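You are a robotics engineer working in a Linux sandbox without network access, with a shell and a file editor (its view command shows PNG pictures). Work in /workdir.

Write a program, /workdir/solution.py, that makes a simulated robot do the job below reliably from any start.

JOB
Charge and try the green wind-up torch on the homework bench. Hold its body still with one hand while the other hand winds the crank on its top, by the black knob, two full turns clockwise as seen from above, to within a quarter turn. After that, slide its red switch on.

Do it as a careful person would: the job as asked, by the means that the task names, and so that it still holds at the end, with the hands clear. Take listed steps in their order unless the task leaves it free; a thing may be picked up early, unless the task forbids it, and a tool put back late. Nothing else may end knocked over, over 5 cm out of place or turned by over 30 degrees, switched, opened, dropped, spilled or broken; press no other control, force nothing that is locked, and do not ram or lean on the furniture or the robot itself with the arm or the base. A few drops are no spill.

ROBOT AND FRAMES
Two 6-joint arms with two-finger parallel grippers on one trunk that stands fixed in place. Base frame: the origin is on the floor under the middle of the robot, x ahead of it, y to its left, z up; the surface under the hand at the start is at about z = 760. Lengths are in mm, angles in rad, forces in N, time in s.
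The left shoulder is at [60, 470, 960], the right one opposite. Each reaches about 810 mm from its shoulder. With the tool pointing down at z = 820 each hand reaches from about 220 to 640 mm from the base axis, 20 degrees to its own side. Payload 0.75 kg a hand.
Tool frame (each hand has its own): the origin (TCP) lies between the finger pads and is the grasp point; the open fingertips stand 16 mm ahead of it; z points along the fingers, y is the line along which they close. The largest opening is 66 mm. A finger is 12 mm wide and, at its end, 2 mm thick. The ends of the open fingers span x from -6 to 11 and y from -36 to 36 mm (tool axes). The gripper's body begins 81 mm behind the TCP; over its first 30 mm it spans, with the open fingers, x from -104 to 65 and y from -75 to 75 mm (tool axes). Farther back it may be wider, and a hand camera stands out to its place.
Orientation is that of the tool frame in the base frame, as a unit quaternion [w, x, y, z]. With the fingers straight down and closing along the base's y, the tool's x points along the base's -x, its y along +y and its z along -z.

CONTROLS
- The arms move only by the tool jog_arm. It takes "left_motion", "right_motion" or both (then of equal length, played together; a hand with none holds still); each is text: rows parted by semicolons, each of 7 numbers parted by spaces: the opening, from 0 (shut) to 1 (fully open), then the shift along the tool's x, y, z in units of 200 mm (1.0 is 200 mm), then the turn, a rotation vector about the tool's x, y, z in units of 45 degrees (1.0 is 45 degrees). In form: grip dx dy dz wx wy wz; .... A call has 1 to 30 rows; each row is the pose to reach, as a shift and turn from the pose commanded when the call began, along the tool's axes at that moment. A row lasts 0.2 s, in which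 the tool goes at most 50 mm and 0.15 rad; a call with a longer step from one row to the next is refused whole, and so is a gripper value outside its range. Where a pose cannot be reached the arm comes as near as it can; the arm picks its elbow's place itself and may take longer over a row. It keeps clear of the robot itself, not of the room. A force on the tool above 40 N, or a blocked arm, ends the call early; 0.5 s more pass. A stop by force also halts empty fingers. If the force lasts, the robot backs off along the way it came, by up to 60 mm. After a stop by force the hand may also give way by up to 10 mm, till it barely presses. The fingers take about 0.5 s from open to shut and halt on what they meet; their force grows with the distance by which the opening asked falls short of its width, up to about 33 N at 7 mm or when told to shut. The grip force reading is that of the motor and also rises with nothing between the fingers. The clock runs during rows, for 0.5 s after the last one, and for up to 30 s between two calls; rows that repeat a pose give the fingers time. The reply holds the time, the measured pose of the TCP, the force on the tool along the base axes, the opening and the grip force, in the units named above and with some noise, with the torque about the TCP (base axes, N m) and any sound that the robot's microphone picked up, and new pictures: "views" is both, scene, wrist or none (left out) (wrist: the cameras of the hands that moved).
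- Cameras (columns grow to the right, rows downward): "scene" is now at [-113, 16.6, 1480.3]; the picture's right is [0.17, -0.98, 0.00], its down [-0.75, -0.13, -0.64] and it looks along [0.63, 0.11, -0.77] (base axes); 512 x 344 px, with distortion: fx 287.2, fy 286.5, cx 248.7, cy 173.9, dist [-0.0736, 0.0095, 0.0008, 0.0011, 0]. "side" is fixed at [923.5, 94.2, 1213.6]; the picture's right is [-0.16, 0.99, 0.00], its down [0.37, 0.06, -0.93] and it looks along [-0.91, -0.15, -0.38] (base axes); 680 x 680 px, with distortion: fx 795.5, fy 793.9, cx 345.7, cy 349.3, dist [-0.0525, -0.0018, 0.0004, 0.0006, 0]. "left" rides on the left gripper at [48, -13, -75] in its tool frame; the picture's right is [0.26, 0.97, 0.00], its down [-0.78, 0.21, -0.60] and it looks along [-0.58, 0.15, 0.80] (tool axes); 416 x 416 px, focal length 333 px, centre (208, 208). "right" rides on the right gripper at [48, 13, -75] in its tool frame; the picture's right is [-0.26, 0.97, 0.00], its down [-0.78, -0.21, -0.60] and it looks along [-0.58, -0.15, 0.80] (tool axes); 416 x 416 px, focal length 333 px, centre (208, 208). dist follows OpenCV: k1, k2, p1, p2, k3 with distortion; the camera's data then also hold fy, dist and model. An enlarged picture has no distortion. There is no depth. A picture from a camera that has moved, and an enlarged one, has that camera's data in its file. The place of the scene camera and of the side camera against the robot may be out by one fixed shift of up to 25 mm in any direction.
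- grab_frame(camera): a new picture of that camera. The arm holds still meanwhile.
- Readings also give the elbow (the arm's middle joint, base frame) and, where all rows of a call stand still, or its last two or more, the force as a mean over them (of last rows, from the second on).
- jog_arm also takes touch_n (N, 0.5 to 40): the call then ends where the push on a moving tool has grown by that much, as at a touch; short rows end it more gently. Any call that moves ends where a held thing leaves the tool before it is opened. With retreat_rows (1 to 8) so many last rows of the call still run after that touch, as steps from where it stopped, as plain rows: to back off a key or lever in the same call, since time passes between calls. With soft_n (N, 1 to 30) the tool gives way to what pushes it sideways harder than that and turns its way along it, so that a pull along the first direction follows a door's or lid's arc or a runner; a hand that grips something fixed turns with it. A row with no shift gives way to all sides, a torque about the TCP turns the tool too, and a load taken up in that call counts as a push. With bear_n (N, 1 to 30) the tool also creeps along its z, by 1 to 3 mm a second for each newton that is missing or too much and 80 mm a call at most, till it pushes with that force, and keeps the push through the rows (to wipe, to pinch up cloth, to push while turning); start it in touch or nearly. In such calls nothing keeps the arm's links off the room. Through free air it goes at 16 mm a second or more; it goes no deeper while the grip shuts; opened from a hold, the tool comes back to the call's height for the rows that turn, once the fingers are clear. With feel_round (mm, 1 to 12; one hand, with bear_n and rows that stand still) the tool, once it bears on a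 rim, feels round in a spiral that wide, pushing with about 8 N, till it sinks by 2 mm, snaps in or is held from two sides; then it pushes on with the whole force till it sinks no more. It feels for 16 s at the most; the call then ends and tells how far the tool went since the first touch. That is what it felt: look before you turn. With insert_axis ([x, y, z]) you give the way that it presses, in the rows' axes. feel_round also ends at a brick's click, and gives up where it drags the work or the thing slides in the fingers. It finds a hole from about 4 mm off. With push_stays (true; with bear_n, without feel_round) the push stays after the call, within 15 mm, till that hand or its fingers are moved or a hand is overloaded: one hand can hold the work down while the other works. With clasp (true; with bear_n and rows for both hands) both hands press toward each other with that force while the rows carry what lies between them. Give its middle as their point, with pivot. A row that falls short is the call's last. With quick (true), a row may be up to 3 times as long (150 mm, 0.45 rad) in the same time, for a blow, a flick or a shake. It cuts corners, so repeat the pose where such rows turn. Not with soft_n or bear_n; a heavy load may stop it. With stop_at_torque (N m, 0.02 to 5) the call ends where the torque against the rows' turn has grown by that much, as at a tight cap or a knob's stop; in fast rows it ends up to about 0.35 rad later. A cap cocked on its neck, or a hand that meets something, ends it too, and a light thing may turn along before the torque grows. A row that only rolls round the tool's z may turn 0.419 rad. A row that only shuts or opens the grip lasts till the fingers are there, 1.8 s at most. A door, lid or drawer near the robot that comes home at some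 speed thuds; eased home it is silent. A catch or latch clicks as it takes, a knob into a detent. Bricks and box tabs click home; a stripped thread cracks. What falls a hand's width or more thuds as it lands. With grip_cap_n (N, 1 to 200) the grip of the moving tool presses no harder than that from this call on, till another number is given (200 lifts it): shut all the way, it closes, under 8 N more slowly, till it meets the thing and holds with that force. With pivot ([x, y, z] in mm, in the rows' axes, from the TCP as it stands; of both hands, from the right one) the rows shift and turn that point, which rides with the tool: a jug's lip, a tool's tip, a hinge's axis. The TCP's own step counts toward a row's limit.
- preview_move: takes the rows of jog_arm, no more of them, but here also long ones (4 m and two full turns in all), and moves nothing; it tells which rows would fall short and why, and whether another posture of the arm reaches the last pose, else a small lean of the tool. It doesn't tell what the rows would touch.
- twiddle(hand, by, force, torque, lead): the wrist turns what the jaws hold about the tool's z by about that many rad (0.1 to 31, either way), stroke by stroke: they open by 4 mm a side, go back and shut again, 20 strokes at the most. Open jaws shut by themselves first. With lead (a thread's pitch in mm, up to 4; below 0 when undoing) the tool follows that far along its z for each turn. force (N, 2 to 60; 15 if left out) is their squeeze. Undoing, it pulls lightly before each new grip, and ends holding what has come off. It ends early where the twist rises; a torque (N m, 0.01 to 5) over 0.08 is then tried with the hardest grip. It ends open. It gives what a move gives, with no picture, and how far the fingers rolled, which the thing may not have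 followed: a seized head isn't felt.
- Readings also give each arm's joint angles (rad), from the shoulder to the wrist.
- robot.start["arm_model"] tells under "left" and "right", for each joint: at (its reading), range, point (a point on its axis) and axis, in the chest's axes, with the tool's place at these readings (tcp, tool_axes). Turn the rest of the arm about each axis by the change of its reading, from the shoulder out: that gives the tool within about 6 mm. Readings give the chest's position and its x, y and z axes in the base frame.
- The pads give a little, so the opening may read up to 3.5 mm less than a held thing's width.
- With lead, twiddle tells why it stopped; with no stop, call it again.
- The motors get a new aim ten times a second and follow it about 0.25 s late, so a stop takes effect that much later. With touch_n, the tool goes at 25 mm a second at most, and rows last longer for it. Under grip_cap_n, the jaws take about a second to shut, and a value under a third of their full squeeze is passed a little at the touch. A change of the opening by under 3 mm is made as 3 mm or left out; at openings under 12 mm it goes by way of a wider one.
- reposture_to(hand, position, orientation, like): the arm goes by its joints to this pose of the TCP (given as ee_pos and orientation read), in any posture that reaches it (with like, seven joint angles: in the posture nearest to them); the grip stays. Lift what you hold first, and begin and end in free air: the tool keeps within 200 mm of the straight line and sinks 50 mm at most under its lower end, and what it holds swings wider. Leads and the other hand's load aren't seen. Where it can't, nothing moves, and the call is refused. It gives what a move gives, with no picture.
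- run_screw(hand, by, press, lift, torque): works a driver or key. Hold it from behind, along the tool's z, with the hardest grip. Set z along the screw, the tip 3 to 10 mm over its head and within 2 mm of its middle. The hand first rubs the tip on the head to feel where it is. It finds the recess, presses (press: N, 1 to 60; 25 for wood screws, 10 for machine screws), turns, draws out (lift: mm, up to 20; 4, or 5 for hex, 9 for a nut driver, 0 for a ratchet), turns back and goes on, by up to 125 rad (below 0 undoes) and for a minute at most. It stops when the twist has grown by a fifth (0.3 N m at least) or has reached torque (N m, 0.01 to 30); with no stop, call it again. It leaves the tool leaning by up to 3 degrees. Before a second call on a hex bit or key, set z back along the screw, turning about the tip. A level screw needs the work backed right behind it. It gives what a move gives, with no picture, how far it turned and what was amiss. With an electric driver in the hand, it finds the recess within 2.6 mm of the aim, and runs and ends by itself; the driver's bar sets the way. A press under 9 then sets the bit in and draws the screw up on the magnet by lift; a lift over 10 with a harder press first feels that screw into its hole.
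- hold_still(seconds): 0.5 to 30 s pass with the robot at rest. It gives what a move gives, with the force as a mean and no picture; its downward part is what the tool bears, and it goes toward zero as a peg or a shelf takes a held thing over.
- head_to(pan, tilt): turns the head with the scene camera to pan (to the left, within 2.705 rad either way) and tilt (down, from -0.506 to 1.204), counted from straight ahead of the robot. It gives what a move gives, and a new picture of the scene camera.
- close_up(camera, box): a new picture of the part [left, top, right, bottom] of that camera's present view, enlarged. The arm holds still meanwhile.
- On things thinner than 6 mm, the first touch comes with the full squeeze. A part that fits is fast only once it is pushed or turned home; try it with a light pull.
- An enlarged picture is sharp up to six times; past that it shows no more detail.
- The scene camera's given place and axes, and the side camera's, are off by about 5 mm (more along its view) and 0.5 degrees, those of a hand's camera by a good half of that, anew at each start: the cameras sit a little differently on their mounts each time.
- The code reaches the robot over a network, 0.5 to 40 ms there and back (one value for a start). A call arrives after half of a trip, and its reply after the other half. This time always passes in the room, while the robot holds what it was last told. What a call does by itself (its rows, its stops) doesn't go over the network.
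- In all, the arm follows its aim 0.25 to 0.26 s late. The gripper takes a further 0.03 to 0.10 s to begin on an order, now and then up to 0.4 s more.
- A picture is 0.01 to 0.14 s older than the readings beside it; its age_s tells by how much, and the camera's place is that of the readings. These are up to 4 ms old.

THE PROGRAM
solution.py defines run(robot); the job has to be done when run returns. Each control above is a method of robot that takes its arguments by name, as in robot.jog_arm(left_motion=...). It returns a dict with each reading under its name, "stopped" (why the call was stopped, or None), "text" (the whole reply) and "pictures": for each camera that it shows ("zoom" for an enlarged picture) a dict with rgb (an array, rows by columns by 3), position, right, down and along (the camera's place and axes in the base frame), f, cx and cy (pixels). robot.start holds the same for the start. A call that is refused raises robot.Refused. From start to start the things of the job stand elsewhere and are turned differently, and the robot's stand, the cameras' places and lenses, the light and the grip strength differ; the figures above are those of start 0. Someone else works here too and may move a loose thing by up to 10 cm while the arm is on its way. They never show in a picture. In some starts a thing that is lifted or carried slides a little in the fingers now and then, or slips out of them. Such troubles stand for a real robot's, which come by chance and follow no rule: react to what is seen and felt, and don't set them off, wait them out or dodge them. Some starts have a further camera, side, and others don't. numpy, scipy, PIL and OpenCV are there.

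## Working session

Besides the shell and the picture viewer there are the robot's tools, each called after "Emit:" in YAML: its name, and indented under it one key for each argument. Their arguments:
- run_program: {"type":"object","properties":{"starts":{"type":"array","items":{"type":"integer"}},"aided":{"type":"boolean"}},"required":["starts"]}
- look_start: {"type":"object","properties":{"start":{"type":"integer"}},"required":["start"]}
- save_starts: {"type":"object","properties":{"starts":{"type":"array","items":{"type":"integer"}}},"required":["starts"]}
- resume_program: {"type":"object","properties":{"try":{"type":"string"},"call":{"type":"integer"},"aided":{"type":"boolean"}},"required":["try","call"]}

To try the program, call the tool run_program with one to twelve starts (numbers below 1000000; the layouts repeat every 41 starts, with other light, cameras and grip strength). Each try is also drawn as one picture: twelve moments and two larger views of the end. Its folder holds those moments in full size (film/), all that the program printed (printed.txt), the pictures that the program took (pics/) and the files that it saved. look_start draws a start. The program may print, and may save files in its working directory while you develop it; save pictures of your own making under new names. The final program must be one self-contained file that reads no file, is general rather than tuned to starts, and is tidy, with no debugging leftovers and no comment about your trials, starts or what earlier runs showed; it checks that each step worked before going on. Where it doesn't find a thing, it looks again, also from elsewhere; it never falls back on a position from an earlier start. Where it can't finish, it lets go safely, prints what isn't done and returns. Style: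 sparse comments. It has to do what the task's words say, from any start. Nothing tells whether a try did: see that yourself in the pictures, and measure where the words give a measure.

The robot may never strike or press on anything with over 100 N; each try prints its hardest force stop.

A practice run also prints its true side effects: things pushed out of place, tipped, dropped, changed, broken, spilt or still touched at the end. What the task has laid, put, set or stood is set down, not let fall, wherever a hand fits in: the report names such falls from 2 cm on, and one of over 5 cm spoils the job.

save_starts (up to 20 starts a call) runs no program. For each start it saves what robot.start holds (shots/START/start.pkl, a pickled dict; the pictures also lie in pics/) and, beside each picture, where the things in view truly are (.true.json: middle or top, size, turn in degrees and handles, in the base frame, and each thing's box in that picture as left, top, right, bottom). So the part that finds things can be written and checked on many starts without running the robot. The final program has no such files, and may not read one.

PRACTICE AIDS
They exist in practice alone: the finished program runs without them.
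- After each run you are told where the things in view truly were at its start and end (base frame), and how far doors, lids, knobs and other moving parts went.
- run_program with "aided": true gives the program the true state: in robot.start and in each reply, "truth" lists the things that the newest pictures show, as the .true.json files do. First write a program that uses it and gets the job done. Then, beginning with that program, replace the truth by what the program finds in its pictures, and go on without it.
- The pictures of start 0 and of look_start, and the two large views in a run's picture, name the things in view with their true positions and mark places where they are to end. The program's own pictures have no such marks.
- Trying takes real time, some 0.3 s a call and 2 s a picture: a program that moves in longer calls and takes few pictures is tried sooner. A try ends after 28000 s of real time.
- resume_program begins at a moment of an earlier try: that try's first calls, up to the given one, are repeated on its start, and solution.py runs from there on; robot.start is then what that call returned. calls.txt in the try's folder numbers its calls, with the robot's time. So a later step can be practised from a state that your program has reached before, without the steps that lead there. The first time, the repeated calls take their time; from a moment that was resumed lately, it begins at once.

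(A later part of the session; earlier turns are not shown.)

Emit:
run_program:
  starts: [247,248,249,250,252,254,255,256,258,259,261,262]
  aided: false

```text
start 247: the program ran to its end; ended at 361 s after 283 calls; force stops 0; side effects: none; picture: runs/048_start247/film.png
truly, at the start (base frame, mm): wind-up torch middle [436.0, 60.0, 782.0], turned 81.0 degrees; torch crank middle [465.0, 94.0, 823.0], turned to 0.0 degrees (shut 0.0, open 360.0); wind-up torch switch middle [433.0, 16.0, 811.0], slid to 0.0 (shut 0.0, open 14.0); battery tester key middle [555.0, 323.0, 779.0], slid to -0.0 (shut 0.0, open 2.0); reading award middle [380.0, -350.0, 760.0], its own corners [[310.0, -458.0, 760.0], [458.0, -452.0, 760.0], [450.0, -243.0, 760.0], [302.0, -248.0, 760.0]], 100% lying open; rubber stamp middle [565.0, -190.0, 794.0], turned -85.0 degrees; sums worksheet middle [630.0, 150.0, 760.0], its own corners [[525.0, 224.0, 760.0], [525.0, 76.0, 760.0], [735.0, 76.0, 760.0], [735.0, 224.0, 760.0]], 100% lying open; battery tester middle [575.0, 355.0, 775.0], turned -90.0 degrees
truly, at the end (base frame, mm): wind-up torch middle [389.0, 75.0, 782.0], turned 89.0 degrees; torch crank middle [412.0, 108.0, 823.0], turned to 732.8 degrees (shut 0.0, open 360.0); wind-up torch switch middle [392.0, 45.0, 811.0], slid to 14.0 (shut 0.0, open 14.0); reading award middle [380.0, -350.0, 760.0], its own corners [[310.0, -458.0, 760.0], [458.0, -452.0, 760.0], [450.0, -243.0, 760.0], [302.0, -248.0, 760.0]], 100% lying open; battery tester key middle [555.0, 323.0, 779.0], slid to -0.0 (shut 0.0, open 2.0); calculator plus key middle [558.0, 478.0, 776.0], slid to -0.0 (shut 0.0, open 2.0); big pink eraser middle [565.0, -485.0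, 769.0], turned -82.0 degrees; battery tester middle [575.0, 355.0, 775.0], turned -90.0 degrees; calculator equals key middle [557.0, 504.0, 776.0], slid to -0.0 (shut 0.0, open 2.0); calculator zero key middle [556.0, 530.0, 776.0], slid to -0.0 (shut 0.0, open 2.0); calculator minus key middle [584.0, 479.0, 776.0], slid to -0.0 (shut 0.0, open 2.0); calculator three key middle [583.0, 505.0, 776.0], slid to -0.0 (shut 0.0, open 2.0); calculator clear key middle [554.0, 556.0, 776.0], slid to -0.0 (shut 0.0, open 2.0); hundreds rod bottom bead middle [545.0, -605.0, 781.0], slid to -0.0 (shut 0.0, open 23.0); rubber stamp middle [565.0, -190.0, 794.0], turned -85.0 degrees; calculator two key middle [581.0, 531.0, 776.0], slid to -0.0 (shut 0.0, open 2.0)
truly, parts that move: torch crank turns from 0 (shut) to 360 (open) degrees: 0 at the start, 0 to 732.8 on the way, 732.8 at the end; wind-up torch switch slides from 0 (shut) to 14 (open) mm: 0 at the start, 0 to 14 on the way, 14 at the end; battery tester key slides from 0 (shut) to 2 (open) mm: -0 at the start, -0 to -0 on the way, -0 at the end; calculator plus key slides from 0 (shut) to 2 (open) mm: -0 at the start, -0 to -0 on the way, -0 at the end; calculator equals key slides from 0 (shut) to 2 (open) mm: -0 at the start, -0 to -0 on the way, -0 at the end; calculator zero key slides from 0 (shut) to 2 (open) mm: -0 at the start, -0 to -0 on the way, -0 at the end; calculator minus key slides from 0 (shut) to 2 (open) mm: -0 at the start, -0 to -0 on the way, -0 at the end; calculator clear key slides from 0 (shut) to 2 (open) mm: -0 at the start, -0 to -0 on the way, -0 at the end

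start 248: the program ran to its end; ended at 330 s after 260 calls; force stops 0; side effects: none; picture: runs/048_start248/film.png
truly, at the start (base frame, mm): wind-up torch middle [525.0, -38.0, 782.0], turned -118.0 degrees; torch crank middle [486.0, -61.0, 823.0], turned to 0.0 degrees (shut 0.0, open 360.0); wind-up torch switch middle [542.0, 3.0, 811.0], slid to 0.0 (shut 0.0, open 14.0); reading award middle [380.0, -350.0, 760.0], its own corners [[310.0, -458.0, 760.0], [458.0, -452.0, 760.0], [450.0, -243.0, 760.0], [302.0, -248.0, 760.0]], 100% lying open; rubber stamp middle [565.0, -190.0, 794.0], turned -85.0 degrees; battery tester key middle [555.0, 323.0, 779.0], slid to -0.0 (shut 0.0, open 2.0); sums worksheet middle [630.0, 150.0, 760.0], its own corners [[525.0, 224.0, 760.0], [525.0, 76.0, 760.0], [735.0, 76.0, 760.0], [735.0, 224.0, 760.0]], 100% lying open; battery tester middle [575.0, 355.0, 775.0], turned -90.0 degrees; red ink pad middle [650.0, -205.0, 766.0], turned -90.0 degrees; reading log pad middle [620.0, -345.0, 764.0], turned -92.0 degrees
truly, at the end (base frame, mm): wind-up torch middle [431.0, -37.0, 782.0], turned -90.0 degrees; torch crank middle [408.0, -72.0, 823.0], turned to 728.9 degrees (shut 0.0, open 360.0); wind-up torch switch middle [427.0, -7.0, 811.0], slid to 14.0 (shut 0.0, open 14.0); reading award middle [380.0, -350.0, 760.0], its own corners [[310.0, -458.0, 760.0], [458.0, -452.0, 760.0], [450.0, -243.0, 760.0], [302.0, -248.0, 760.0]], 100% lying open; battery tester middle [575.0, 355.0, 775.0], turned -90.0 degrees; calculator equals key middle [557.0, 504.0, 776.0], slid to -0.0 (shut 0.0, open 2.0); calculator zero key middle [556.0, 530.0, 776.0], slid to -0.0 (shut 0.0, open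 2.0); big pink eraser middle [565.0, -485.0, 769.0], turned -82.0 degrees; calculator clear key middle [554.0, 556.0, 776.0], slid to -0.0 (shut 0.0, open 2.0); calculator two key middle [581.0, 531.0, 776.0], slid to -0.0 (shut 0.0, open 2.0); rubber stamp middle [565.0, -190.0, 794.0], turned -85.0 degrees; hundreds rod bottom bead middle [545.0, -605.0, 781.0], slid to -0.0 (shut 0.0, open 23.0); calculator one key middle [580.0, 557.0, 776.0], slid to -0.0 (shut 0.0, open 2.0)
truly, parts that move: torch crank turns from 0 (shut) to 360 (open) degrees: 0 at the start, -0.5 to 728.9 on the way, 728.9 at the end; wind-up torch switch slides from 0 (shut) to 14 (open) mm: 0 at the start, 0 to 14 on the way, 14 at the end; battery tester key slides from 0 (shut) to 2 (open) mm: -0 at the start, -0 to -0 on the way, -0 at the end; calculator equals key slides from 0 (shut) to 2 (open) mm: -0 at the start, -0 to -0 on the way, -0 at the end; calculator two key slides from 0 (shut) to 2 (open) mm: -0 at the start, -0 to -0 on the way, -0 at the end; hundreds rod bottom bead slides from 0 (shut) to 23 (open) mm: -0 at the start, -0 to -0 on the way, -0 at the end; calculator zero key slides from 0 (shut) to 2 (open) mm: -0 at the start, -0 to -0 on the way, -0 at the end; calculator clear key slides from 0 (shut) to 2 (open) mm: -0 at the start, -0 to -0 on the way, -0 at the end

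start 249: the program ran to its end; ended at 333 s after 275 calls; force stops 0; side effects: none; picture: runs/048_start249/film.png
truly, at the start (base frame, mm): wind-up torch middle [393.0, -39.0, 782.0], turned 149.0 degrees; torch crank middle [372.0, 0.0, 823.0], turned to 0.0 degrees (shut 0.0, open 360.0); wind-up torch switch middle [433.0, -58.0, 811.0], slid to 0.0 (shut 0.0, open 14.0); reading award middle [330.0, -250.0, 760.0], its own corners [[260.0, -358.0, 760.0], [408.0, -352.0, 760.0], [400.0, -143.0, 760.0], [252.0, -148.0, 760.0]], 100% lying open; rubber stamp middle [515.0, -90.0, 794.0], turned -85.0 degrees; sums worksheet middle [580.0, 250.0, 760.0], its own corners [[475.0, 324.0, 760.0], [475.0, 176.0, 760.0], [685.0, 176.0, 760.0], [685.0, 324.0, 760.0]], 100% lying open; battery tester key middle [505.0, 423.0, 779.0], slid to -0.0 (shut 0.0, open 2.0); red ink pad middle [600.0, -105.0, 766.0], turned -90.0 degrees
truly, at the end (base frame, mm): wind-up torch middle [337.0, 56.0, 782.0], turned 89.0 degrees; torch crank middle [360.0, 90.0, 823.0], turned to 731.1 degrees (shut 0.0, open 360.0); wind-up torch switch middle [340.0, 26.0, 811.0], slid to 14.0 (shut 0.0, open 14.0); reading award middle [330.0, -250.0, 760.0], its own corners [[260.0, -358.0, 760.0], [408.0, -352.0, 760.0], [400.0, -143.0, 760.0], [252.0, -148.0, 760.0]], 100% lying open; battery tester key middle [505.0, 423.0, 779.0], slid to -0.0 (shut 0.0, open 2.0); hundreds rod bottom bead middle [495.0, -505.0, 781.0], slid to -0.0 (shut 0.0, open 23.0); big pink eraser middle [515.0, -385.0, 769.0], turned -82.0 degrees; battery tester middle [525.0, 455.0, 775.0], turned -90.0 degrees; hundreds rod third bead middle [520.0, -505.0, 781.0], slid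 to -0.0 (shut 0.0, open 23.0); tens rod bottom bead middle [495.0, -555.0, 781.0], slid to -0.0 (shut 0.0, open 23.0); hundreds rod second bead middle [544.0, -505.0, 781.0], slid to -0.0 (shut 0.0, open 23.0); calculator plus key middle [508.0, 578.0, 776.0], slid to -0.0 (shut 0.0, open 2.0); tens rod third bead middle [520.0, -555.0, 781.0], slid to -0.0 (shut 0.0, open 23.0); ones rod bottom bead middle [495.0, -605.0, 781.0], slid to -0.0 (shut 0.0, open 23.0); calculator equals key middle [507.0, 604.0, 776.0], slid to -0.0 (shut 0.0, open 2.0); calculator minus key middle [534.0, 579.0, 776.0], slid to -0.0 (shut 0.0, open 2.0)
truly, parts that move: torch crank turns from 0 (shut) to 360 (open) degrees: 0 at the start, -0.1 to 731.1 on the way, 731.1 at the end; wind-up torch switch slides from 0 (shut) to 14 (open) mm: 0 at the start, 0 to 14 on the way, 14 at the end; battery tester key slides from 0 (shut) to 2 (open) mm: -0 at the start, -0 to -0 on the way, -0 at the end; calculator plus key slides from 0 (shut) to 2 (open) mm: -0 at the start, -0 to -0 on the way, -0 at the end; calculator equals key slides from 0 (shut) to 2 (open) mm: -0 at the start, -0 to -0 on the way, -0 at the end; calculator minus key slides from 0 (shut) to 2 (open) mm: -0 at the start, -0 to -0 on the way, -0 at the end; calculator zero key slides from 0 (shut) to 2 (open) mm: -0 at the start, -0 to -0 on the way, -0 at the end; calculator three key slides from 0 (shut) to 2 (open) mm: -0 at the start, -0 to -0 on the way, -0 at the end

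start 250: the program ran to its end; ended at 328 s after 269 calls; force stops 0; side effects: none; picture: runs/048_start250/film.png
truly, at the start (base frame, mm): wind-up torch middle [426.0, 59.0, 782.0], turned -133.0 degrees; torch crank middle [383.0, 47.0, 823.0], turned to 0.0 degrees (shut 0.0, open 360.0); wind-up torch switch middle [453.0, 93.0, 811.0], slid to 0.0 (shut 0.0, open 14.0); reading award middle [430.0, -300.0, 760.0], its own corners [[360.0, -408.0, 760.0], [508.0, -402.0, 760.0], [500.0, -193.0, 760.0], [352.0, -198.0, 760.0]], 100% lying open; battery tester key middle [605.0, 373.0, 779.0], slid to -0.0 (shut 0.0, open 2.0); rubber stamp middle [615.0, -140.0, 794.0], turned -85.0 degrees
truly, at the end (base frame, mm): wind-up torch middle [409.0, -4.0, 782.0], turned -92.0 degrees; torch crank middle [386.0, -37.0, 823.0], turned to 730.9 degrees (shut 0.0, open 360.0); wind-up torch switch middle [406.0, 26.0, 811.0], slid to 14.0 (shut 0.0, open 14.0); reading award middle [430.0, -300.0, 760.0], its own corners [[360.0, -408.0, 760.0], [508.0, -402.0, 760.0], [500.0, -193.0, 760.0], [352.0, -198.0, 760.0]], 100% lying open; battery tester key middle [605.0, 373.0, 779.0], slid to -0.0 (shut 0.0, open 2.0); big pink eraser middle [615.0, -435.0, 769.0], turned -82.0 degrees; hundreds rod bottom bead middle [595.0, -555.0, 781.0], slid to -0.0 (shut 0.0, open 23.0)
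truly, parts that move: torch crank turns from 0 (shut) to 360 (open) degrees: 0 at the start, -2.5 to 731 on the way, 730.9 at the end; wind-up torch switch slides from 0 (shut) to 14 (open) mm: 0 at the start, 0 to 14 on the way, 14 at the end; battery tester key slides from 0 (shut) to 2 (open) mm: -0 at the start, -0 to -0 on the way, -0 at the end; bench left drawer slides from 0 (shut) to 328 (open) mm: 0 at the start, 0 to 0 on the way, 0 at the end; bench right drawer slides from 0 (shut) to 328 (open) mm: 0 at the start, 0 to 0 on the way, 0 at the end; label maker power key slides from 0 (shut) to 2 (open) mm: -0 at the start, -0 to -0 on the way, -0 at the end; hundreds rod bottom bead slides from 0 (shut) to 23 (open) mm: -0 at the start, -0 to -0 on the way, -0 at the end

start 252: the program ran to its end; ended at 317 s after 229 calls; force stops 0; side effects: none; picture: runs/048_start252/film.png
truly, at the start (base frame, mm): wind-up torch middle [454.0, -70.0, 782.0], turned -50.0 degrees; torch crank middle [462.0, -114.0, 823.0], turned to 0.0 degrees (shut 0.0, open 360.0); wind-up torch switch middle [423.0, -39.0, 811.0], slid to 0.0 (shut 0.0, open 14.0); reading award middle [430.0, -350.0, 760.0], its own corners [[360.0, -458.0, 760.0], [508.0, -452.0, 760.0], [500.0, -243.0, 760.0], [352.0, -248.0, 760.0]], 100% lying open; rubber stamp middle [615.0, -190.0, 794.0], turned -85.0 degrees; sums worksheet middle [680.0, 150.0, 760.0], its own corners [[575.0, 224.0, 760.0], [575.0, 76.0, 760.0], [785.0, 76.0, 760.0], [785.0, 224.0, 760.0]], 100% lying open; battery tester key middle [605.0, 323.0, 779.0], slid to -0.0 (shut 0.0, open 2.0)
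truly, at the end (base frame, mm): wind-up torch middle [441.0, -32.0, 782.0], turned -78.0 degrees; torch crank middle [426.0, -71.0, 823.0], turned to 728.2 degrees (shut 0.0, open 360.0); wind-up torch switch middle [431.0, -4.0, 811.0], slid to 14.0 (shut 0.0, open 14.0); reading award middle [430.0, -350.0, 760.0], its own corners [[360.0, -458.0, 760.0], [508.0, -452.0, 760.0], [500.0, -243.0, 760.0], [352.0, -248.0, 760.0]], 100% lying open; battery tester key middle [605.0, 323.0, 779.0], slid to -0.0 (shut 0.0, open 2.0); calculator plus key middle [608.0, 478.0, 776.0], slid to -0.0 (shut 0.0, open 2.0); calculator equals key middle [607.0, 504.0, 776.0], slid to -0.0 (shut 0.0, open 2.0); battery tester middle [625.0, 355.0, 775.0], turned -90.0 degrees
truly, parts that move: torch crank turns from 0 (shut) to 360 (open) degrees: 0 at the start, -0.4 to 728.3 on the way, 728.2 at the end; wind-up torch switch slides from 0 (shut) to 14 (open) mm: 0 at the start, 0 to 14 on the way, 14 at the end; battery tester key slides from 0 (shut) to 2 (open) mm: -0 at the start, -0 to -0 on the way, -0 at the end; calculator plus key slides from 0 (shut) to 2 (open) mm: -0 at the start, -0 to -0 on the way, -0 at the end; bench left drawer slides from 0 (shut) to 328 (open) mm: 0 at the start, 0 to 0 on the way, 0 at the end; bench right drawer slides from 0 (shut) to 328 (open) mm: 0 at the start, 0 to 0 on the way, 0 at the end; label maker power key slides from 0 (shut) to 2 (open) mm: -0 at the start, -0 to -0 on the way, -0 at the end; label maker delete key slides from 0 (shut) to 2 (open) mm: -0 at the start, -0 to -0 on the way, -0 at the end

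start 254: the program ran to its end; ended at 396 s after 310 calls; force stops 0; side effects: none; picture: runs/048_start254/film.png
truly, at the start (base frame, mm): wind-up torch middle [537.0, -41.0, 782.0], turned -118.0 degrees; torch crank middle [498.0, -65.0, 823.0], turned to 0.0 degrees (shut 0.0, open 360.0); wind-up torch switch middle [554.0, -1.0, 811.0], slid to 0.0 (shut 0.0, open 14.0); reading award middle [430.0, -350.0, 760.0], its own corners [[360.0, -458.0, 760.0], [508.0, -452.0, 760.0], [500.0, -242.0, 760.0], [352.0, -248.0, 760.0]], 100% lying open; rubber stamp middle [615.0, -190.0, 794.0], turned -85.0 degrees
truly, at the end (base frame, mm): wind-up torch middle [469.0, -36.0, 782.0], turned -74.0 degrees; torch crank middle [456.0, -74.0, 823.0], turned to 731.5 degrees (shut 0.0, open 360.0); wind-up torch switch middle [457.0, -8.0, 811.0], slid to 14.0 (shut 0.0, open 14.0); reading award middle [430.0, -350.0, 760.0], its own corners [[360.0, -458.0, 760.0], [508.0, -452.0, 760.0], [500.0, -242.0, 760.0], [352.0, -248.0, 760.0]], 100% lying open; battery tester key middle [605.0, 323.0, 779.0], slid to -0.0 (shut 0.0, open 2.0)
truly, parts that move: torch crank turns from 0 (shut) to 360 (open) degrees: 0 at the start, 0 to 731.5 on the way, 731.5 at the end; wind-up torch switch slides from 0 (shut) to 14 (open) mm: 0 at the start, 0 to 14 on the way, 14 at the end; battery tester key slides from 0 (shut) to 2 (open) mm: -0 at the start, -0 to -0 on the way, -0 at the end; bench right drawer slides from 0 (shut) to 328 (open) mm: 0 at the start, 0 to 0 on the way, 0 at the end; label maker power key slides from 0 (shut) to 2 (open) mm: -0 at the start, -0 to -0 on the way, -0 at the end; label maker s key slides from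 0 (shut) to 2 (open) mm: -0 at the start, -0 to -0 on the way, -0 at the end; label maker delete key slides from 0 (shut) to 2 (open) mm: -0 at the start, -0 to -0 on the way, -0 at the end; label maker t key slides from 0 (shut) to 2 (open) mm: -0 at the start, -0 to -0 on the way, -0 at the end

start 255: the program ran to its end; ended at 315 s after 245 calls; force stops 0; side effects: none; picture: runs/048_start255/film.png
truly, at the start (base frame, mm): wind-up torch middle [536.0, 18.0, 782.0], turned -88.0 degrees; torch crank middle [514.0, -21.0, 823.0], turned to 0.0 degrees (shut 0.0, open 360.0); wind-up torch switch middle [530.0, 62.0, 811.0], slid to 0.0 (shut 0.0, open 14.0); reading award middle [480.0, -300.0, 760.0], its own corners [[410.0, -408.0, 760.0], [558.0, -402.0, 760.0], [550.0, -192.0, 760.0], [402.0, -198.0, 760.0]], 100% lying open
truly, at the end (base frame, mm): wind-up torch middle [455.0, -33.0, 782.0], turned -84.0 degrees; torch crank middle [436.0, -70.0, 823.0], turned to 730.5 degrees (shut 0.0, open 360.0); wind-up torch switch middle [448.0, -5.0, 811.0], slid to 14.0 (shut 0.0, open 14.0); reading award middle [480.0, -300.0, 760.0], its own corners [[410.0, -408.0, 760.0], [558.0, -402.0, 760.0], [550.0, -192.0, 760.0], [402.0, -198.0, 760.0]], 100% lying open
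truly, parts that move: torch crank turns from 0 (shut) to 360 (open) degrees: 0 at the start, 0 to 730.5 on the way, 730.5 at the end; wind-up torch switch slides from 0 (shut) to 14 (open) mm: 0 at the start, 0 to 14 on the way, 14 at the end; battery tester key slides from 0 (shut) to 2 (open) mm: -0 at the start, -0 to -0 on the way, -0 at the end; bench left drawer slides from 0 (shut) to 328 (open) mm: 0 at the start, 0 to 0 on the way, 0 at the end; bench right drawer slides from 0 (shut) to 328 (open) mm: 0 at the start, 0 to 0 on the way, 0 at the end; label maker power key slides from 0 (shut) to 2 (open) mm: -0 at the start, -0 to -0 on the way, -0 at the end; label maker delete key slides from 0 (shut) to 2 (open) mm: -0 at the start, -0 to -0 on the way, -0 at the end

start 256: the program ran to its end; ended at 365 s after 302 calls; force stops 0; side effects: none; picture: runs/048_start256/film.png
truly, at the start (base frame, mm): wind-up torch middle [431.0, 159.0, 782.0], turned 34.0 degrees; torch crank middle [476.0, 161.0, 823.0], turned to 0.0 degrees (shut 0.0, open 360.0); wind-up torch switch middle [397.0, 132.0, 811.0], slid to 0.0 (shut 0.0, open 14.0); battery tester key middle [655.0, 323.0, 779.0], slid to -0.0 (shut 0.0, open 2.0)
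truly, at the end (base frame, mm): wind-up torch middle [452.0, 37.0, 782.0], turned -91.0 degrees; torch crank middle [429.0, 5.0, 823.0], turned to 734.4 degrees (shut 0.0, open 360.0); wind-up torch switch middle [448.0, 67.0, 811.0], slid to 14.0 (shut 0.0, open 14.0); reading award middle [480.0, -350.0, 760.0], its own corners [[410.0, -458.0, 760.0], [558.0, -452.0, 760.0], [550.0, -243.0, 760.0], [402.0, -248.0, 760.0]], 100% lying open
truly, parts that move: torch crank turns from 0 (shut) to 360 (open) degrees: 0 at the start, -0.7 to 734.4 on the way, 734.4 at the end; wind-up torch switch slides from 0 (shut) to 14 (open) mm: 0 at the start, 0 to 14 on the way, 14 at the end; battery tester key slides from 0 (shut) to 2 (open) mm: -0 at the start, -0 to -0 on the way, -0 at the end; bench left drawer slides from 0 (shut) to 328 (open) mm: 0 at the start, 0 to 0 on the way, 0 at the end; calculator plus key slides from 0 (shut) to 2 (open) mm: -0 at the start, -0 to -0 on the way, -0 at the end; calculator minus key slides from 0 (shut) to 2 (open) mm: -0 at the start, -0 to -0 on the way, -0 at the end; calculator equals key slides from 0 (shut) to 2 (open) mm: -0 at the start, -0 to -0 on the way, -0 at the end; calculator times key slides from 0 (shut) to 2 (open) mm: -0 at the start, -0 to -0 on the way, -0 at the end

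start 258: the program ran to its end; ended at 348 s after 289 calls; force stops 0; side effects: none; picture: runs/048_start258/film.png
truly, at the start (base frame, mm): wind-up torch middle [350.0, 23.0, 782.0], turned 91.0 degrees; torch crank middle [372.0, 62.0, 823.0], turned to 0.0 degrees (shut 0.0, open 360.0); wind-up torch switch middle [355.0, -21.0, 811.0], slid to 0.0 (shut 0.0, open 14.0); rubber stamp middle [515.0, -290.0, 794.0], turned -85.0 degrees; battery tester key middle [505.0, 223.0, 779.0], slid to -0.0 (shut 0.0, open 2.0); sums worksheet middle [580.0, 50.0, 760.0], its own corners [[475.0, 124.0, 760.0], [475.0, -24.0, 760.0], [685.0, -24.0, 760.0], [685.0, 124.0, 760.0]], 100% lying open; battery tester middle [525.0, 255.0, 775.0], turned -90.0 degrees; red ink pad middle [600.0, -305.0, 766.0], turned -90.0 degrees; reading award middle [330.0, -450.0, 760.0], its own corners [[260.0, -558.0, 760.0], [408.0, -552.0, 760.0], [400.0, -342.0, 760.0], [252.0, -348.0, 760.0]], 100% lying open
truly, at the end (base frame, mm): wind-up torch middle [353.0, 20.0, 782.0], turned 87.0 degrees; torch crank middle [377.0, 52.0, 823.0], turned to 731.2 degrees (shut 0.0, open 360.0); wind-up torch switch middle [355.0, -10.0, 811.0], slid to 14.0 (shut 0.0, open 14.0); reading award middle [330.0, -450.0, 760.0], its own corners [[260.0, -558.0, 760.0], [408.0, -552.0, 760.0], [400.0, -342.0, 760.0], [252.0, -348.0, 760.0]], 100% lying open; calculator plus key middle [508.0, 378.0, 776.0], slid to -0.0 (shut 0.0, open 2.0); calculator equals key middle [507.0, 404.0, 776.0], slid to -0.0 (shut 0.0, open 2.0); calculator zero key middle [505.0, 430.0, 776.0], slid to -0.0 (shut 0.0, open 2.0); calculator clear key middle [504.0, 456.0, 776.0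], slid to -0.0 (shut 0.0, open 2.0); rubber stamp middle [515.0, -290.0, 794.0], turned -85.0 degrees; calculator minus key middle [534.0, 379.0, 776.0], slid to -0.0 (shut 0.0, open 2.0); calculator three key middle [533.0, 405.0, 776.0], slid to -0.0 (shut 0.0, open 2.0); calculator two key middle [531.0, 431.0, 776.0], slid to -0.0 (shut 0.0, open 2.0); calculator one key middle [530.0, 457.0, 776.0], slid to -0.0 (shut 0.0, open 2.0); battery tester key middle [505.0, 223.0, 779.0], slid to -0.0 (shut 0.0, open 2.0); calculator times key middle [560.0, 381.0, 776.0], slid to -0.0 (shut 0.0, open 2.0); calculator six key middle [559.0, 407.0, 776.0], slid to -0.0 (shut 0.0, open 2.0)
truly, parts that move: torch crank turns from 0 (shut) to 360 (open) degrees: 0 at the start, -0.1 to 731.3 on the way, 731.2 at the end; wind-up torch switch slides from 0 (shut) to 14 (open) mm: 0 at the start, 0 to 14 on the way, 14 at the end; battery tester key slides from 0 (shut) to 2 (open) mm: -0 at the start, -0 to -0 on the way, -0 at the end; calculator plus key slides from 0 (shut) to 2 (open) mm: -0 at the start, -0 to -0 on the way, -0 at the end; calculator equals key slides from 0 (shut) to 2 (open) mm: -0 at the start, -0 to -0 on the way, -0 at the end; calculator zero key slides from 0 (shut) to 2 (open) mm: -0 at the start, -0 to -0 on the way, -0 at the end; calculator clear key slides from 0 (shut) to 2 (open) mm: -0 at the start, -0 to -0 on the way, -0 at the end; calculator minus key slides from 0 (shut) to 2 (open) mm: -0 at the start, -0 to -0 on the way, -0 at the end

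start 259: the program ran to its end; ended at 362 s after 287 calls; force stops 0; side effects: none; picture: runs/048_start259/film.png
truly, at the start (base frame, mm): wind-up torch middle [372.0, 129.0, 782.0], turned 159.0 degrees; torch crank middle [344.0, 164.0, 823.0], turned to 0.0 degrees (shut 0.0, open 360.0); wind-up torch switch middle [414.0, 117.0, 811.0], slid to 0.0 (shut 0.0, open 14.0); battery tester key middle [555.0, 323.0, 779.0], slid to -0.0 (shut 0.0, open 2.0); calculator plus key middle [558.0, 478.0, 776.0], slid to -0.0 (shut 0.0, open 2.0); battery tester middle [575.0, 355.0, 775.0], turned -90.0 degrees; rubber stamp middle [565.0, -190.0, 794.0], turned -85.0 degrees; calculator equals key middle [557.0, 504.0, 776.0], slid to -0.0 (shut 0.0, open 2.0); calculator zero key middle [555.0, 530.0, 776.0], slid to -0.0 (shut 0.0, open 2.0); calculator minus key middle [584.0, 479.0, 776.0], slid to -0.0 (shut 0.0, open 2.0); calculator three key middle [583.0, 505.0, 776.0], slid to -0.0 (shut 0.0, open 2.0); calculator clear key middle [554.0, 556.0, 776.0], slid to -0.0 (shut 0.0, open 2.0); calculator two key middle [581.0, 531.0, 776.0], slid to -0.0 (shut 0.0, open 2.0); calculator times key middle [610.0, 481.0, 776.0], slid to -0.0 (shut 0.0, open 2.0); reading award middle [380.0, -350.0, 760.0], its own corners [[310.0, -458.0, 760.0], [458.0, -452.0, 760.0], [450.0, -242.0, 760.0], [302.0, -248.0, 760.0]], 100% lying open; calculator six key middle [609.0, 507.0, 776.0], slid to -0.0 (shut 0.0, open 2.0)
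truly, at the end (base frame, mm): wind-up torch middle [376.0, 100.0, 782.0], turned 86.0 degrees; torch crank middle [401.0, 132.0, 823.0], turned to 731.7 degrees (shut 0.0, open 360.0); wind-up torch switch middle [378.0, 71.0, 811.0], slid to 14.0 (shut 0.0, open 14.0); reading award middle [380.0, -350.0, 760.0], its own corners [[310.0, -458.0, 760.0], [458.0, -452.0, 760.0], [450.0, -242.0, 760.0], [302.0, -248.0, 760.0]], 100% lying open; battery tester key middle [555.0, 323.0, 779.0], slid to -0.0 (shut 0.0, open 2.0); calculator plus key middle [558.0, 478.0, 776.0], slid to -0.0 (shut 0.0, open 2.0); battery tester middle [575.0, 355.0, 775.0], turned -90.0 degrees; calculator equals key middle [557.0, 504.0, 776.0], slid to -0.0 (shut 0.0, open 2.0); big pink eraser middle [565.0, -485.0, 769.0], turned -82.0 degrees; calculator zero key middle [555.0, 530.0, 776.0], slid to -0.0 (shut 0.0, open 2.0); calculator minus key middle [584.0, 479.0, 776.0], slid to -0.0 (shut 0.0, open 2.0); calculator clear key middle [554.0, 556.0, 776.0], slid to -0.0 (shut 0.0, open 2.0); calculator three key middle [583.0, 505.0, 776.0], slid to -0.0 (shut 0.0, open 2.0); calculator two key middle [581.0, 531.0, 776.0], slid to -0.0 (shut 0.0, open 2.0); hundreds rod bottom bead middle [545.0, -605.0, 781.0], slid to -0.0 (shut 0.0, open 23.0); rubber stamp middle [565.0, -190.0, 794.0], turned -85.0 degrees
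truly, parts that move: torch crank turns from 0 (shut) to 360 (open) degrees: 0 at the start, 0 to 731.7 on the way, 731.7 at the end; wind-up torch switch slides from 0 (shut) to 14 (open) mm: 0 at the start, 0 to 14 on the way, 14 at the end; battery tester key slides from 0 (shut) to 2 (open) mm: -0 at the start, -0 to -0 on the way, -0 at the end; calculator plus key slides from 0 (shut) to 2 (open) mm: -0 at the start, -0 to -0 on the way, -0 at the end; calculator equals key slides from 0 (shut) to 2 (open) mm: -0 at the start, -0 to -0 on the way, -0 at the end; calculator zero key slides from 0 (shut) to 2 (open) mm: -0 at the start, -0 to -0 on the way, -0 at the end; calculator minus key slides from 0 (shut) to 2 (open) mm: -0 at the start, -0 to -0 on the way, -0 at the end; calculator three key slides from 0 (shut) to 2 (open) mm: -0 at the start, -0 to -0 on the way, -0 at the end

start 261: the program ran to its end; ended at 335 s after 263 calls; force stops 0; side effects: none; picture: runs/048_start261/film.png
truly, at the start (base frame, mm): wind-up torch middle [490.0, 69.0, 782.0], turned -109.0 degrees; torch crank middle [455.0, 40.0, 823.0], turned to 0.0 degrees (shut 0.0, open 360.0); wind-up torch switch middle [500.0, 112.0, 811.0], slid to 0.0 (shut 0.0, open 14.0); reading award middle [430.0, -300.0, 760.0], its own corners [[360.0, -408.0, 760.0], [508.0, -402.0, 760.0], [500.0, -192.0, 760.0], [352.0, -198.0, 760.0]], 100% lying open; battery tester key middle [605.0, 373.0, 779.0], slid to -0.0 (shut 0.0, open 2.0); rubber stamp middle [615.0, -140.0, 794.0], turned -85.0 degrees; battery tester middle [625.0, 405.0, 775.0], turned -90.0 degrees
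truly, at the end (base frame, mm): wind-up torch middle [421.0, -28.0, 782.0], turned -89.0 degrees; torch crank middle [399.0, -62.0, 823.0], turned to 732.4 degrees (shut 0.0, open 360.0); wind-up torch switch middle [416.0, 2.0, 811.0], slid to 14.0 (shut 0.0, open 14.0); reading award middle [430.0, -300.0, 760.0], its own corners [[360.0, -408.0, 760.0], [508.0, -402.0, 760.0], [500.0, -192.0, 760.0], [352.0, -198.0, 760.0]], 100% lying open; battery tester middle [625.0, 405.0, 775.0], turned -90.0 degrees; big pink eraser middle [615.0, -435.0, 769.0], turned -82.0 degrees
truly, parts that move: torch crank turns from 0 (shut) to 360 (open) degrees: 0 at the start, -1.8 to 732.4 on the way, 732.4 at the end; wind-up torch switch slides from 0 (shut) to 14 (open) mm: 0 at the start, 0 to 14 on the way, 14 at the end; battery tester key slides from 0 (shut) to 2 (open) mm: -0 at the start, -0 to -0 on the way, -0 at the end; bench left drawer slides from 0 (shut) to 328 (open) mm: 0 at the start, 0 to 0 on the way, 0 at the end; bench right drawer slides from 0 (shut) to 328 (open) mm: 0 at the start, 0 to 0 on the way, 0 at the end; label maker power key slides from 0 (shut) to 2 (open) mm: -0 at the start, -0 to -0 on the way, -0 at the end; hundreds rod bottom bead slides from 0 (shut) to 23 (open) mm: -0 at the start, -0 to -0 on the way, -0 at the end

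start 262: the program ran to its end; ended at 384 s after 318 calls; force stops 0; side effects: none; picture: runs/048_start262/film.png
truly, at the start (base frame, mm): wind-up torch middle [513.0, -25.0, 782.0], turned -39.0 degrees; torch crank middle [529.0, -67.0, 823.0], turned to 0.0 degrees (shut 0.0, open 360.0); wind-up torch switch middle [477.0, 0.0, 811.0], slid to 0.0 (shut 0.0, open 14.0); reading award middle [480.0, -350.0, 760.0], its own corners [[410.0, -458.0, 760.0], [558.0, -452.0, 760.0], [550.0, -242.0, 760.0], [402.0, -248.0, 760.0]], 100% lying open; rubber stamp middle [665.0, -190.0, 794.0], turned -85.0 degrees
truly, at the end (base frame, mm): wind-up torch middle [460.0, -36.0, 782.0], turned 89.0 degrees; torch crank middle [484.0, -3.0, 823.0], turned to 731.1 degrees (shut 0.0, open 360.0); wind-up torch switch middle [463.0, -66.0, 811.0], slid to 14.0 (shut 0.0, open 14.0); reading award middle [480.0, -350.0, 760.0], its own corners [[410.0, -458.0, 760.0], [558.0, -452.0, 760.0], [550.0, -242.0, 760.0], [402.0, -248.0, 760.0]], 100% lying open
truly, parts that move: torch crank turns from 0 (shut) to 360 (open) degrees: 0 at the start, 0 to 731.1 on the way, 731.1 at the end; wind-up torch switch slides from 0 (shut) to 14 (open) mm: 0 at the start, 0 to 14 on the way, 14 at the end; battery tester key slides from 0 (shut) to 2 (open) mm: -0 at the start, -0 to -0 on the way, -0 at the end; bench left drawer slides from 0 (shut) to 328 (open) mm: 0 at the start, 0 to 0 on the way, 0 at the end; bench right drawer slides from 0 (shut) to 328 (open) mm: 0 at the start, 0 to 0 on the way, 0 at the end
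```

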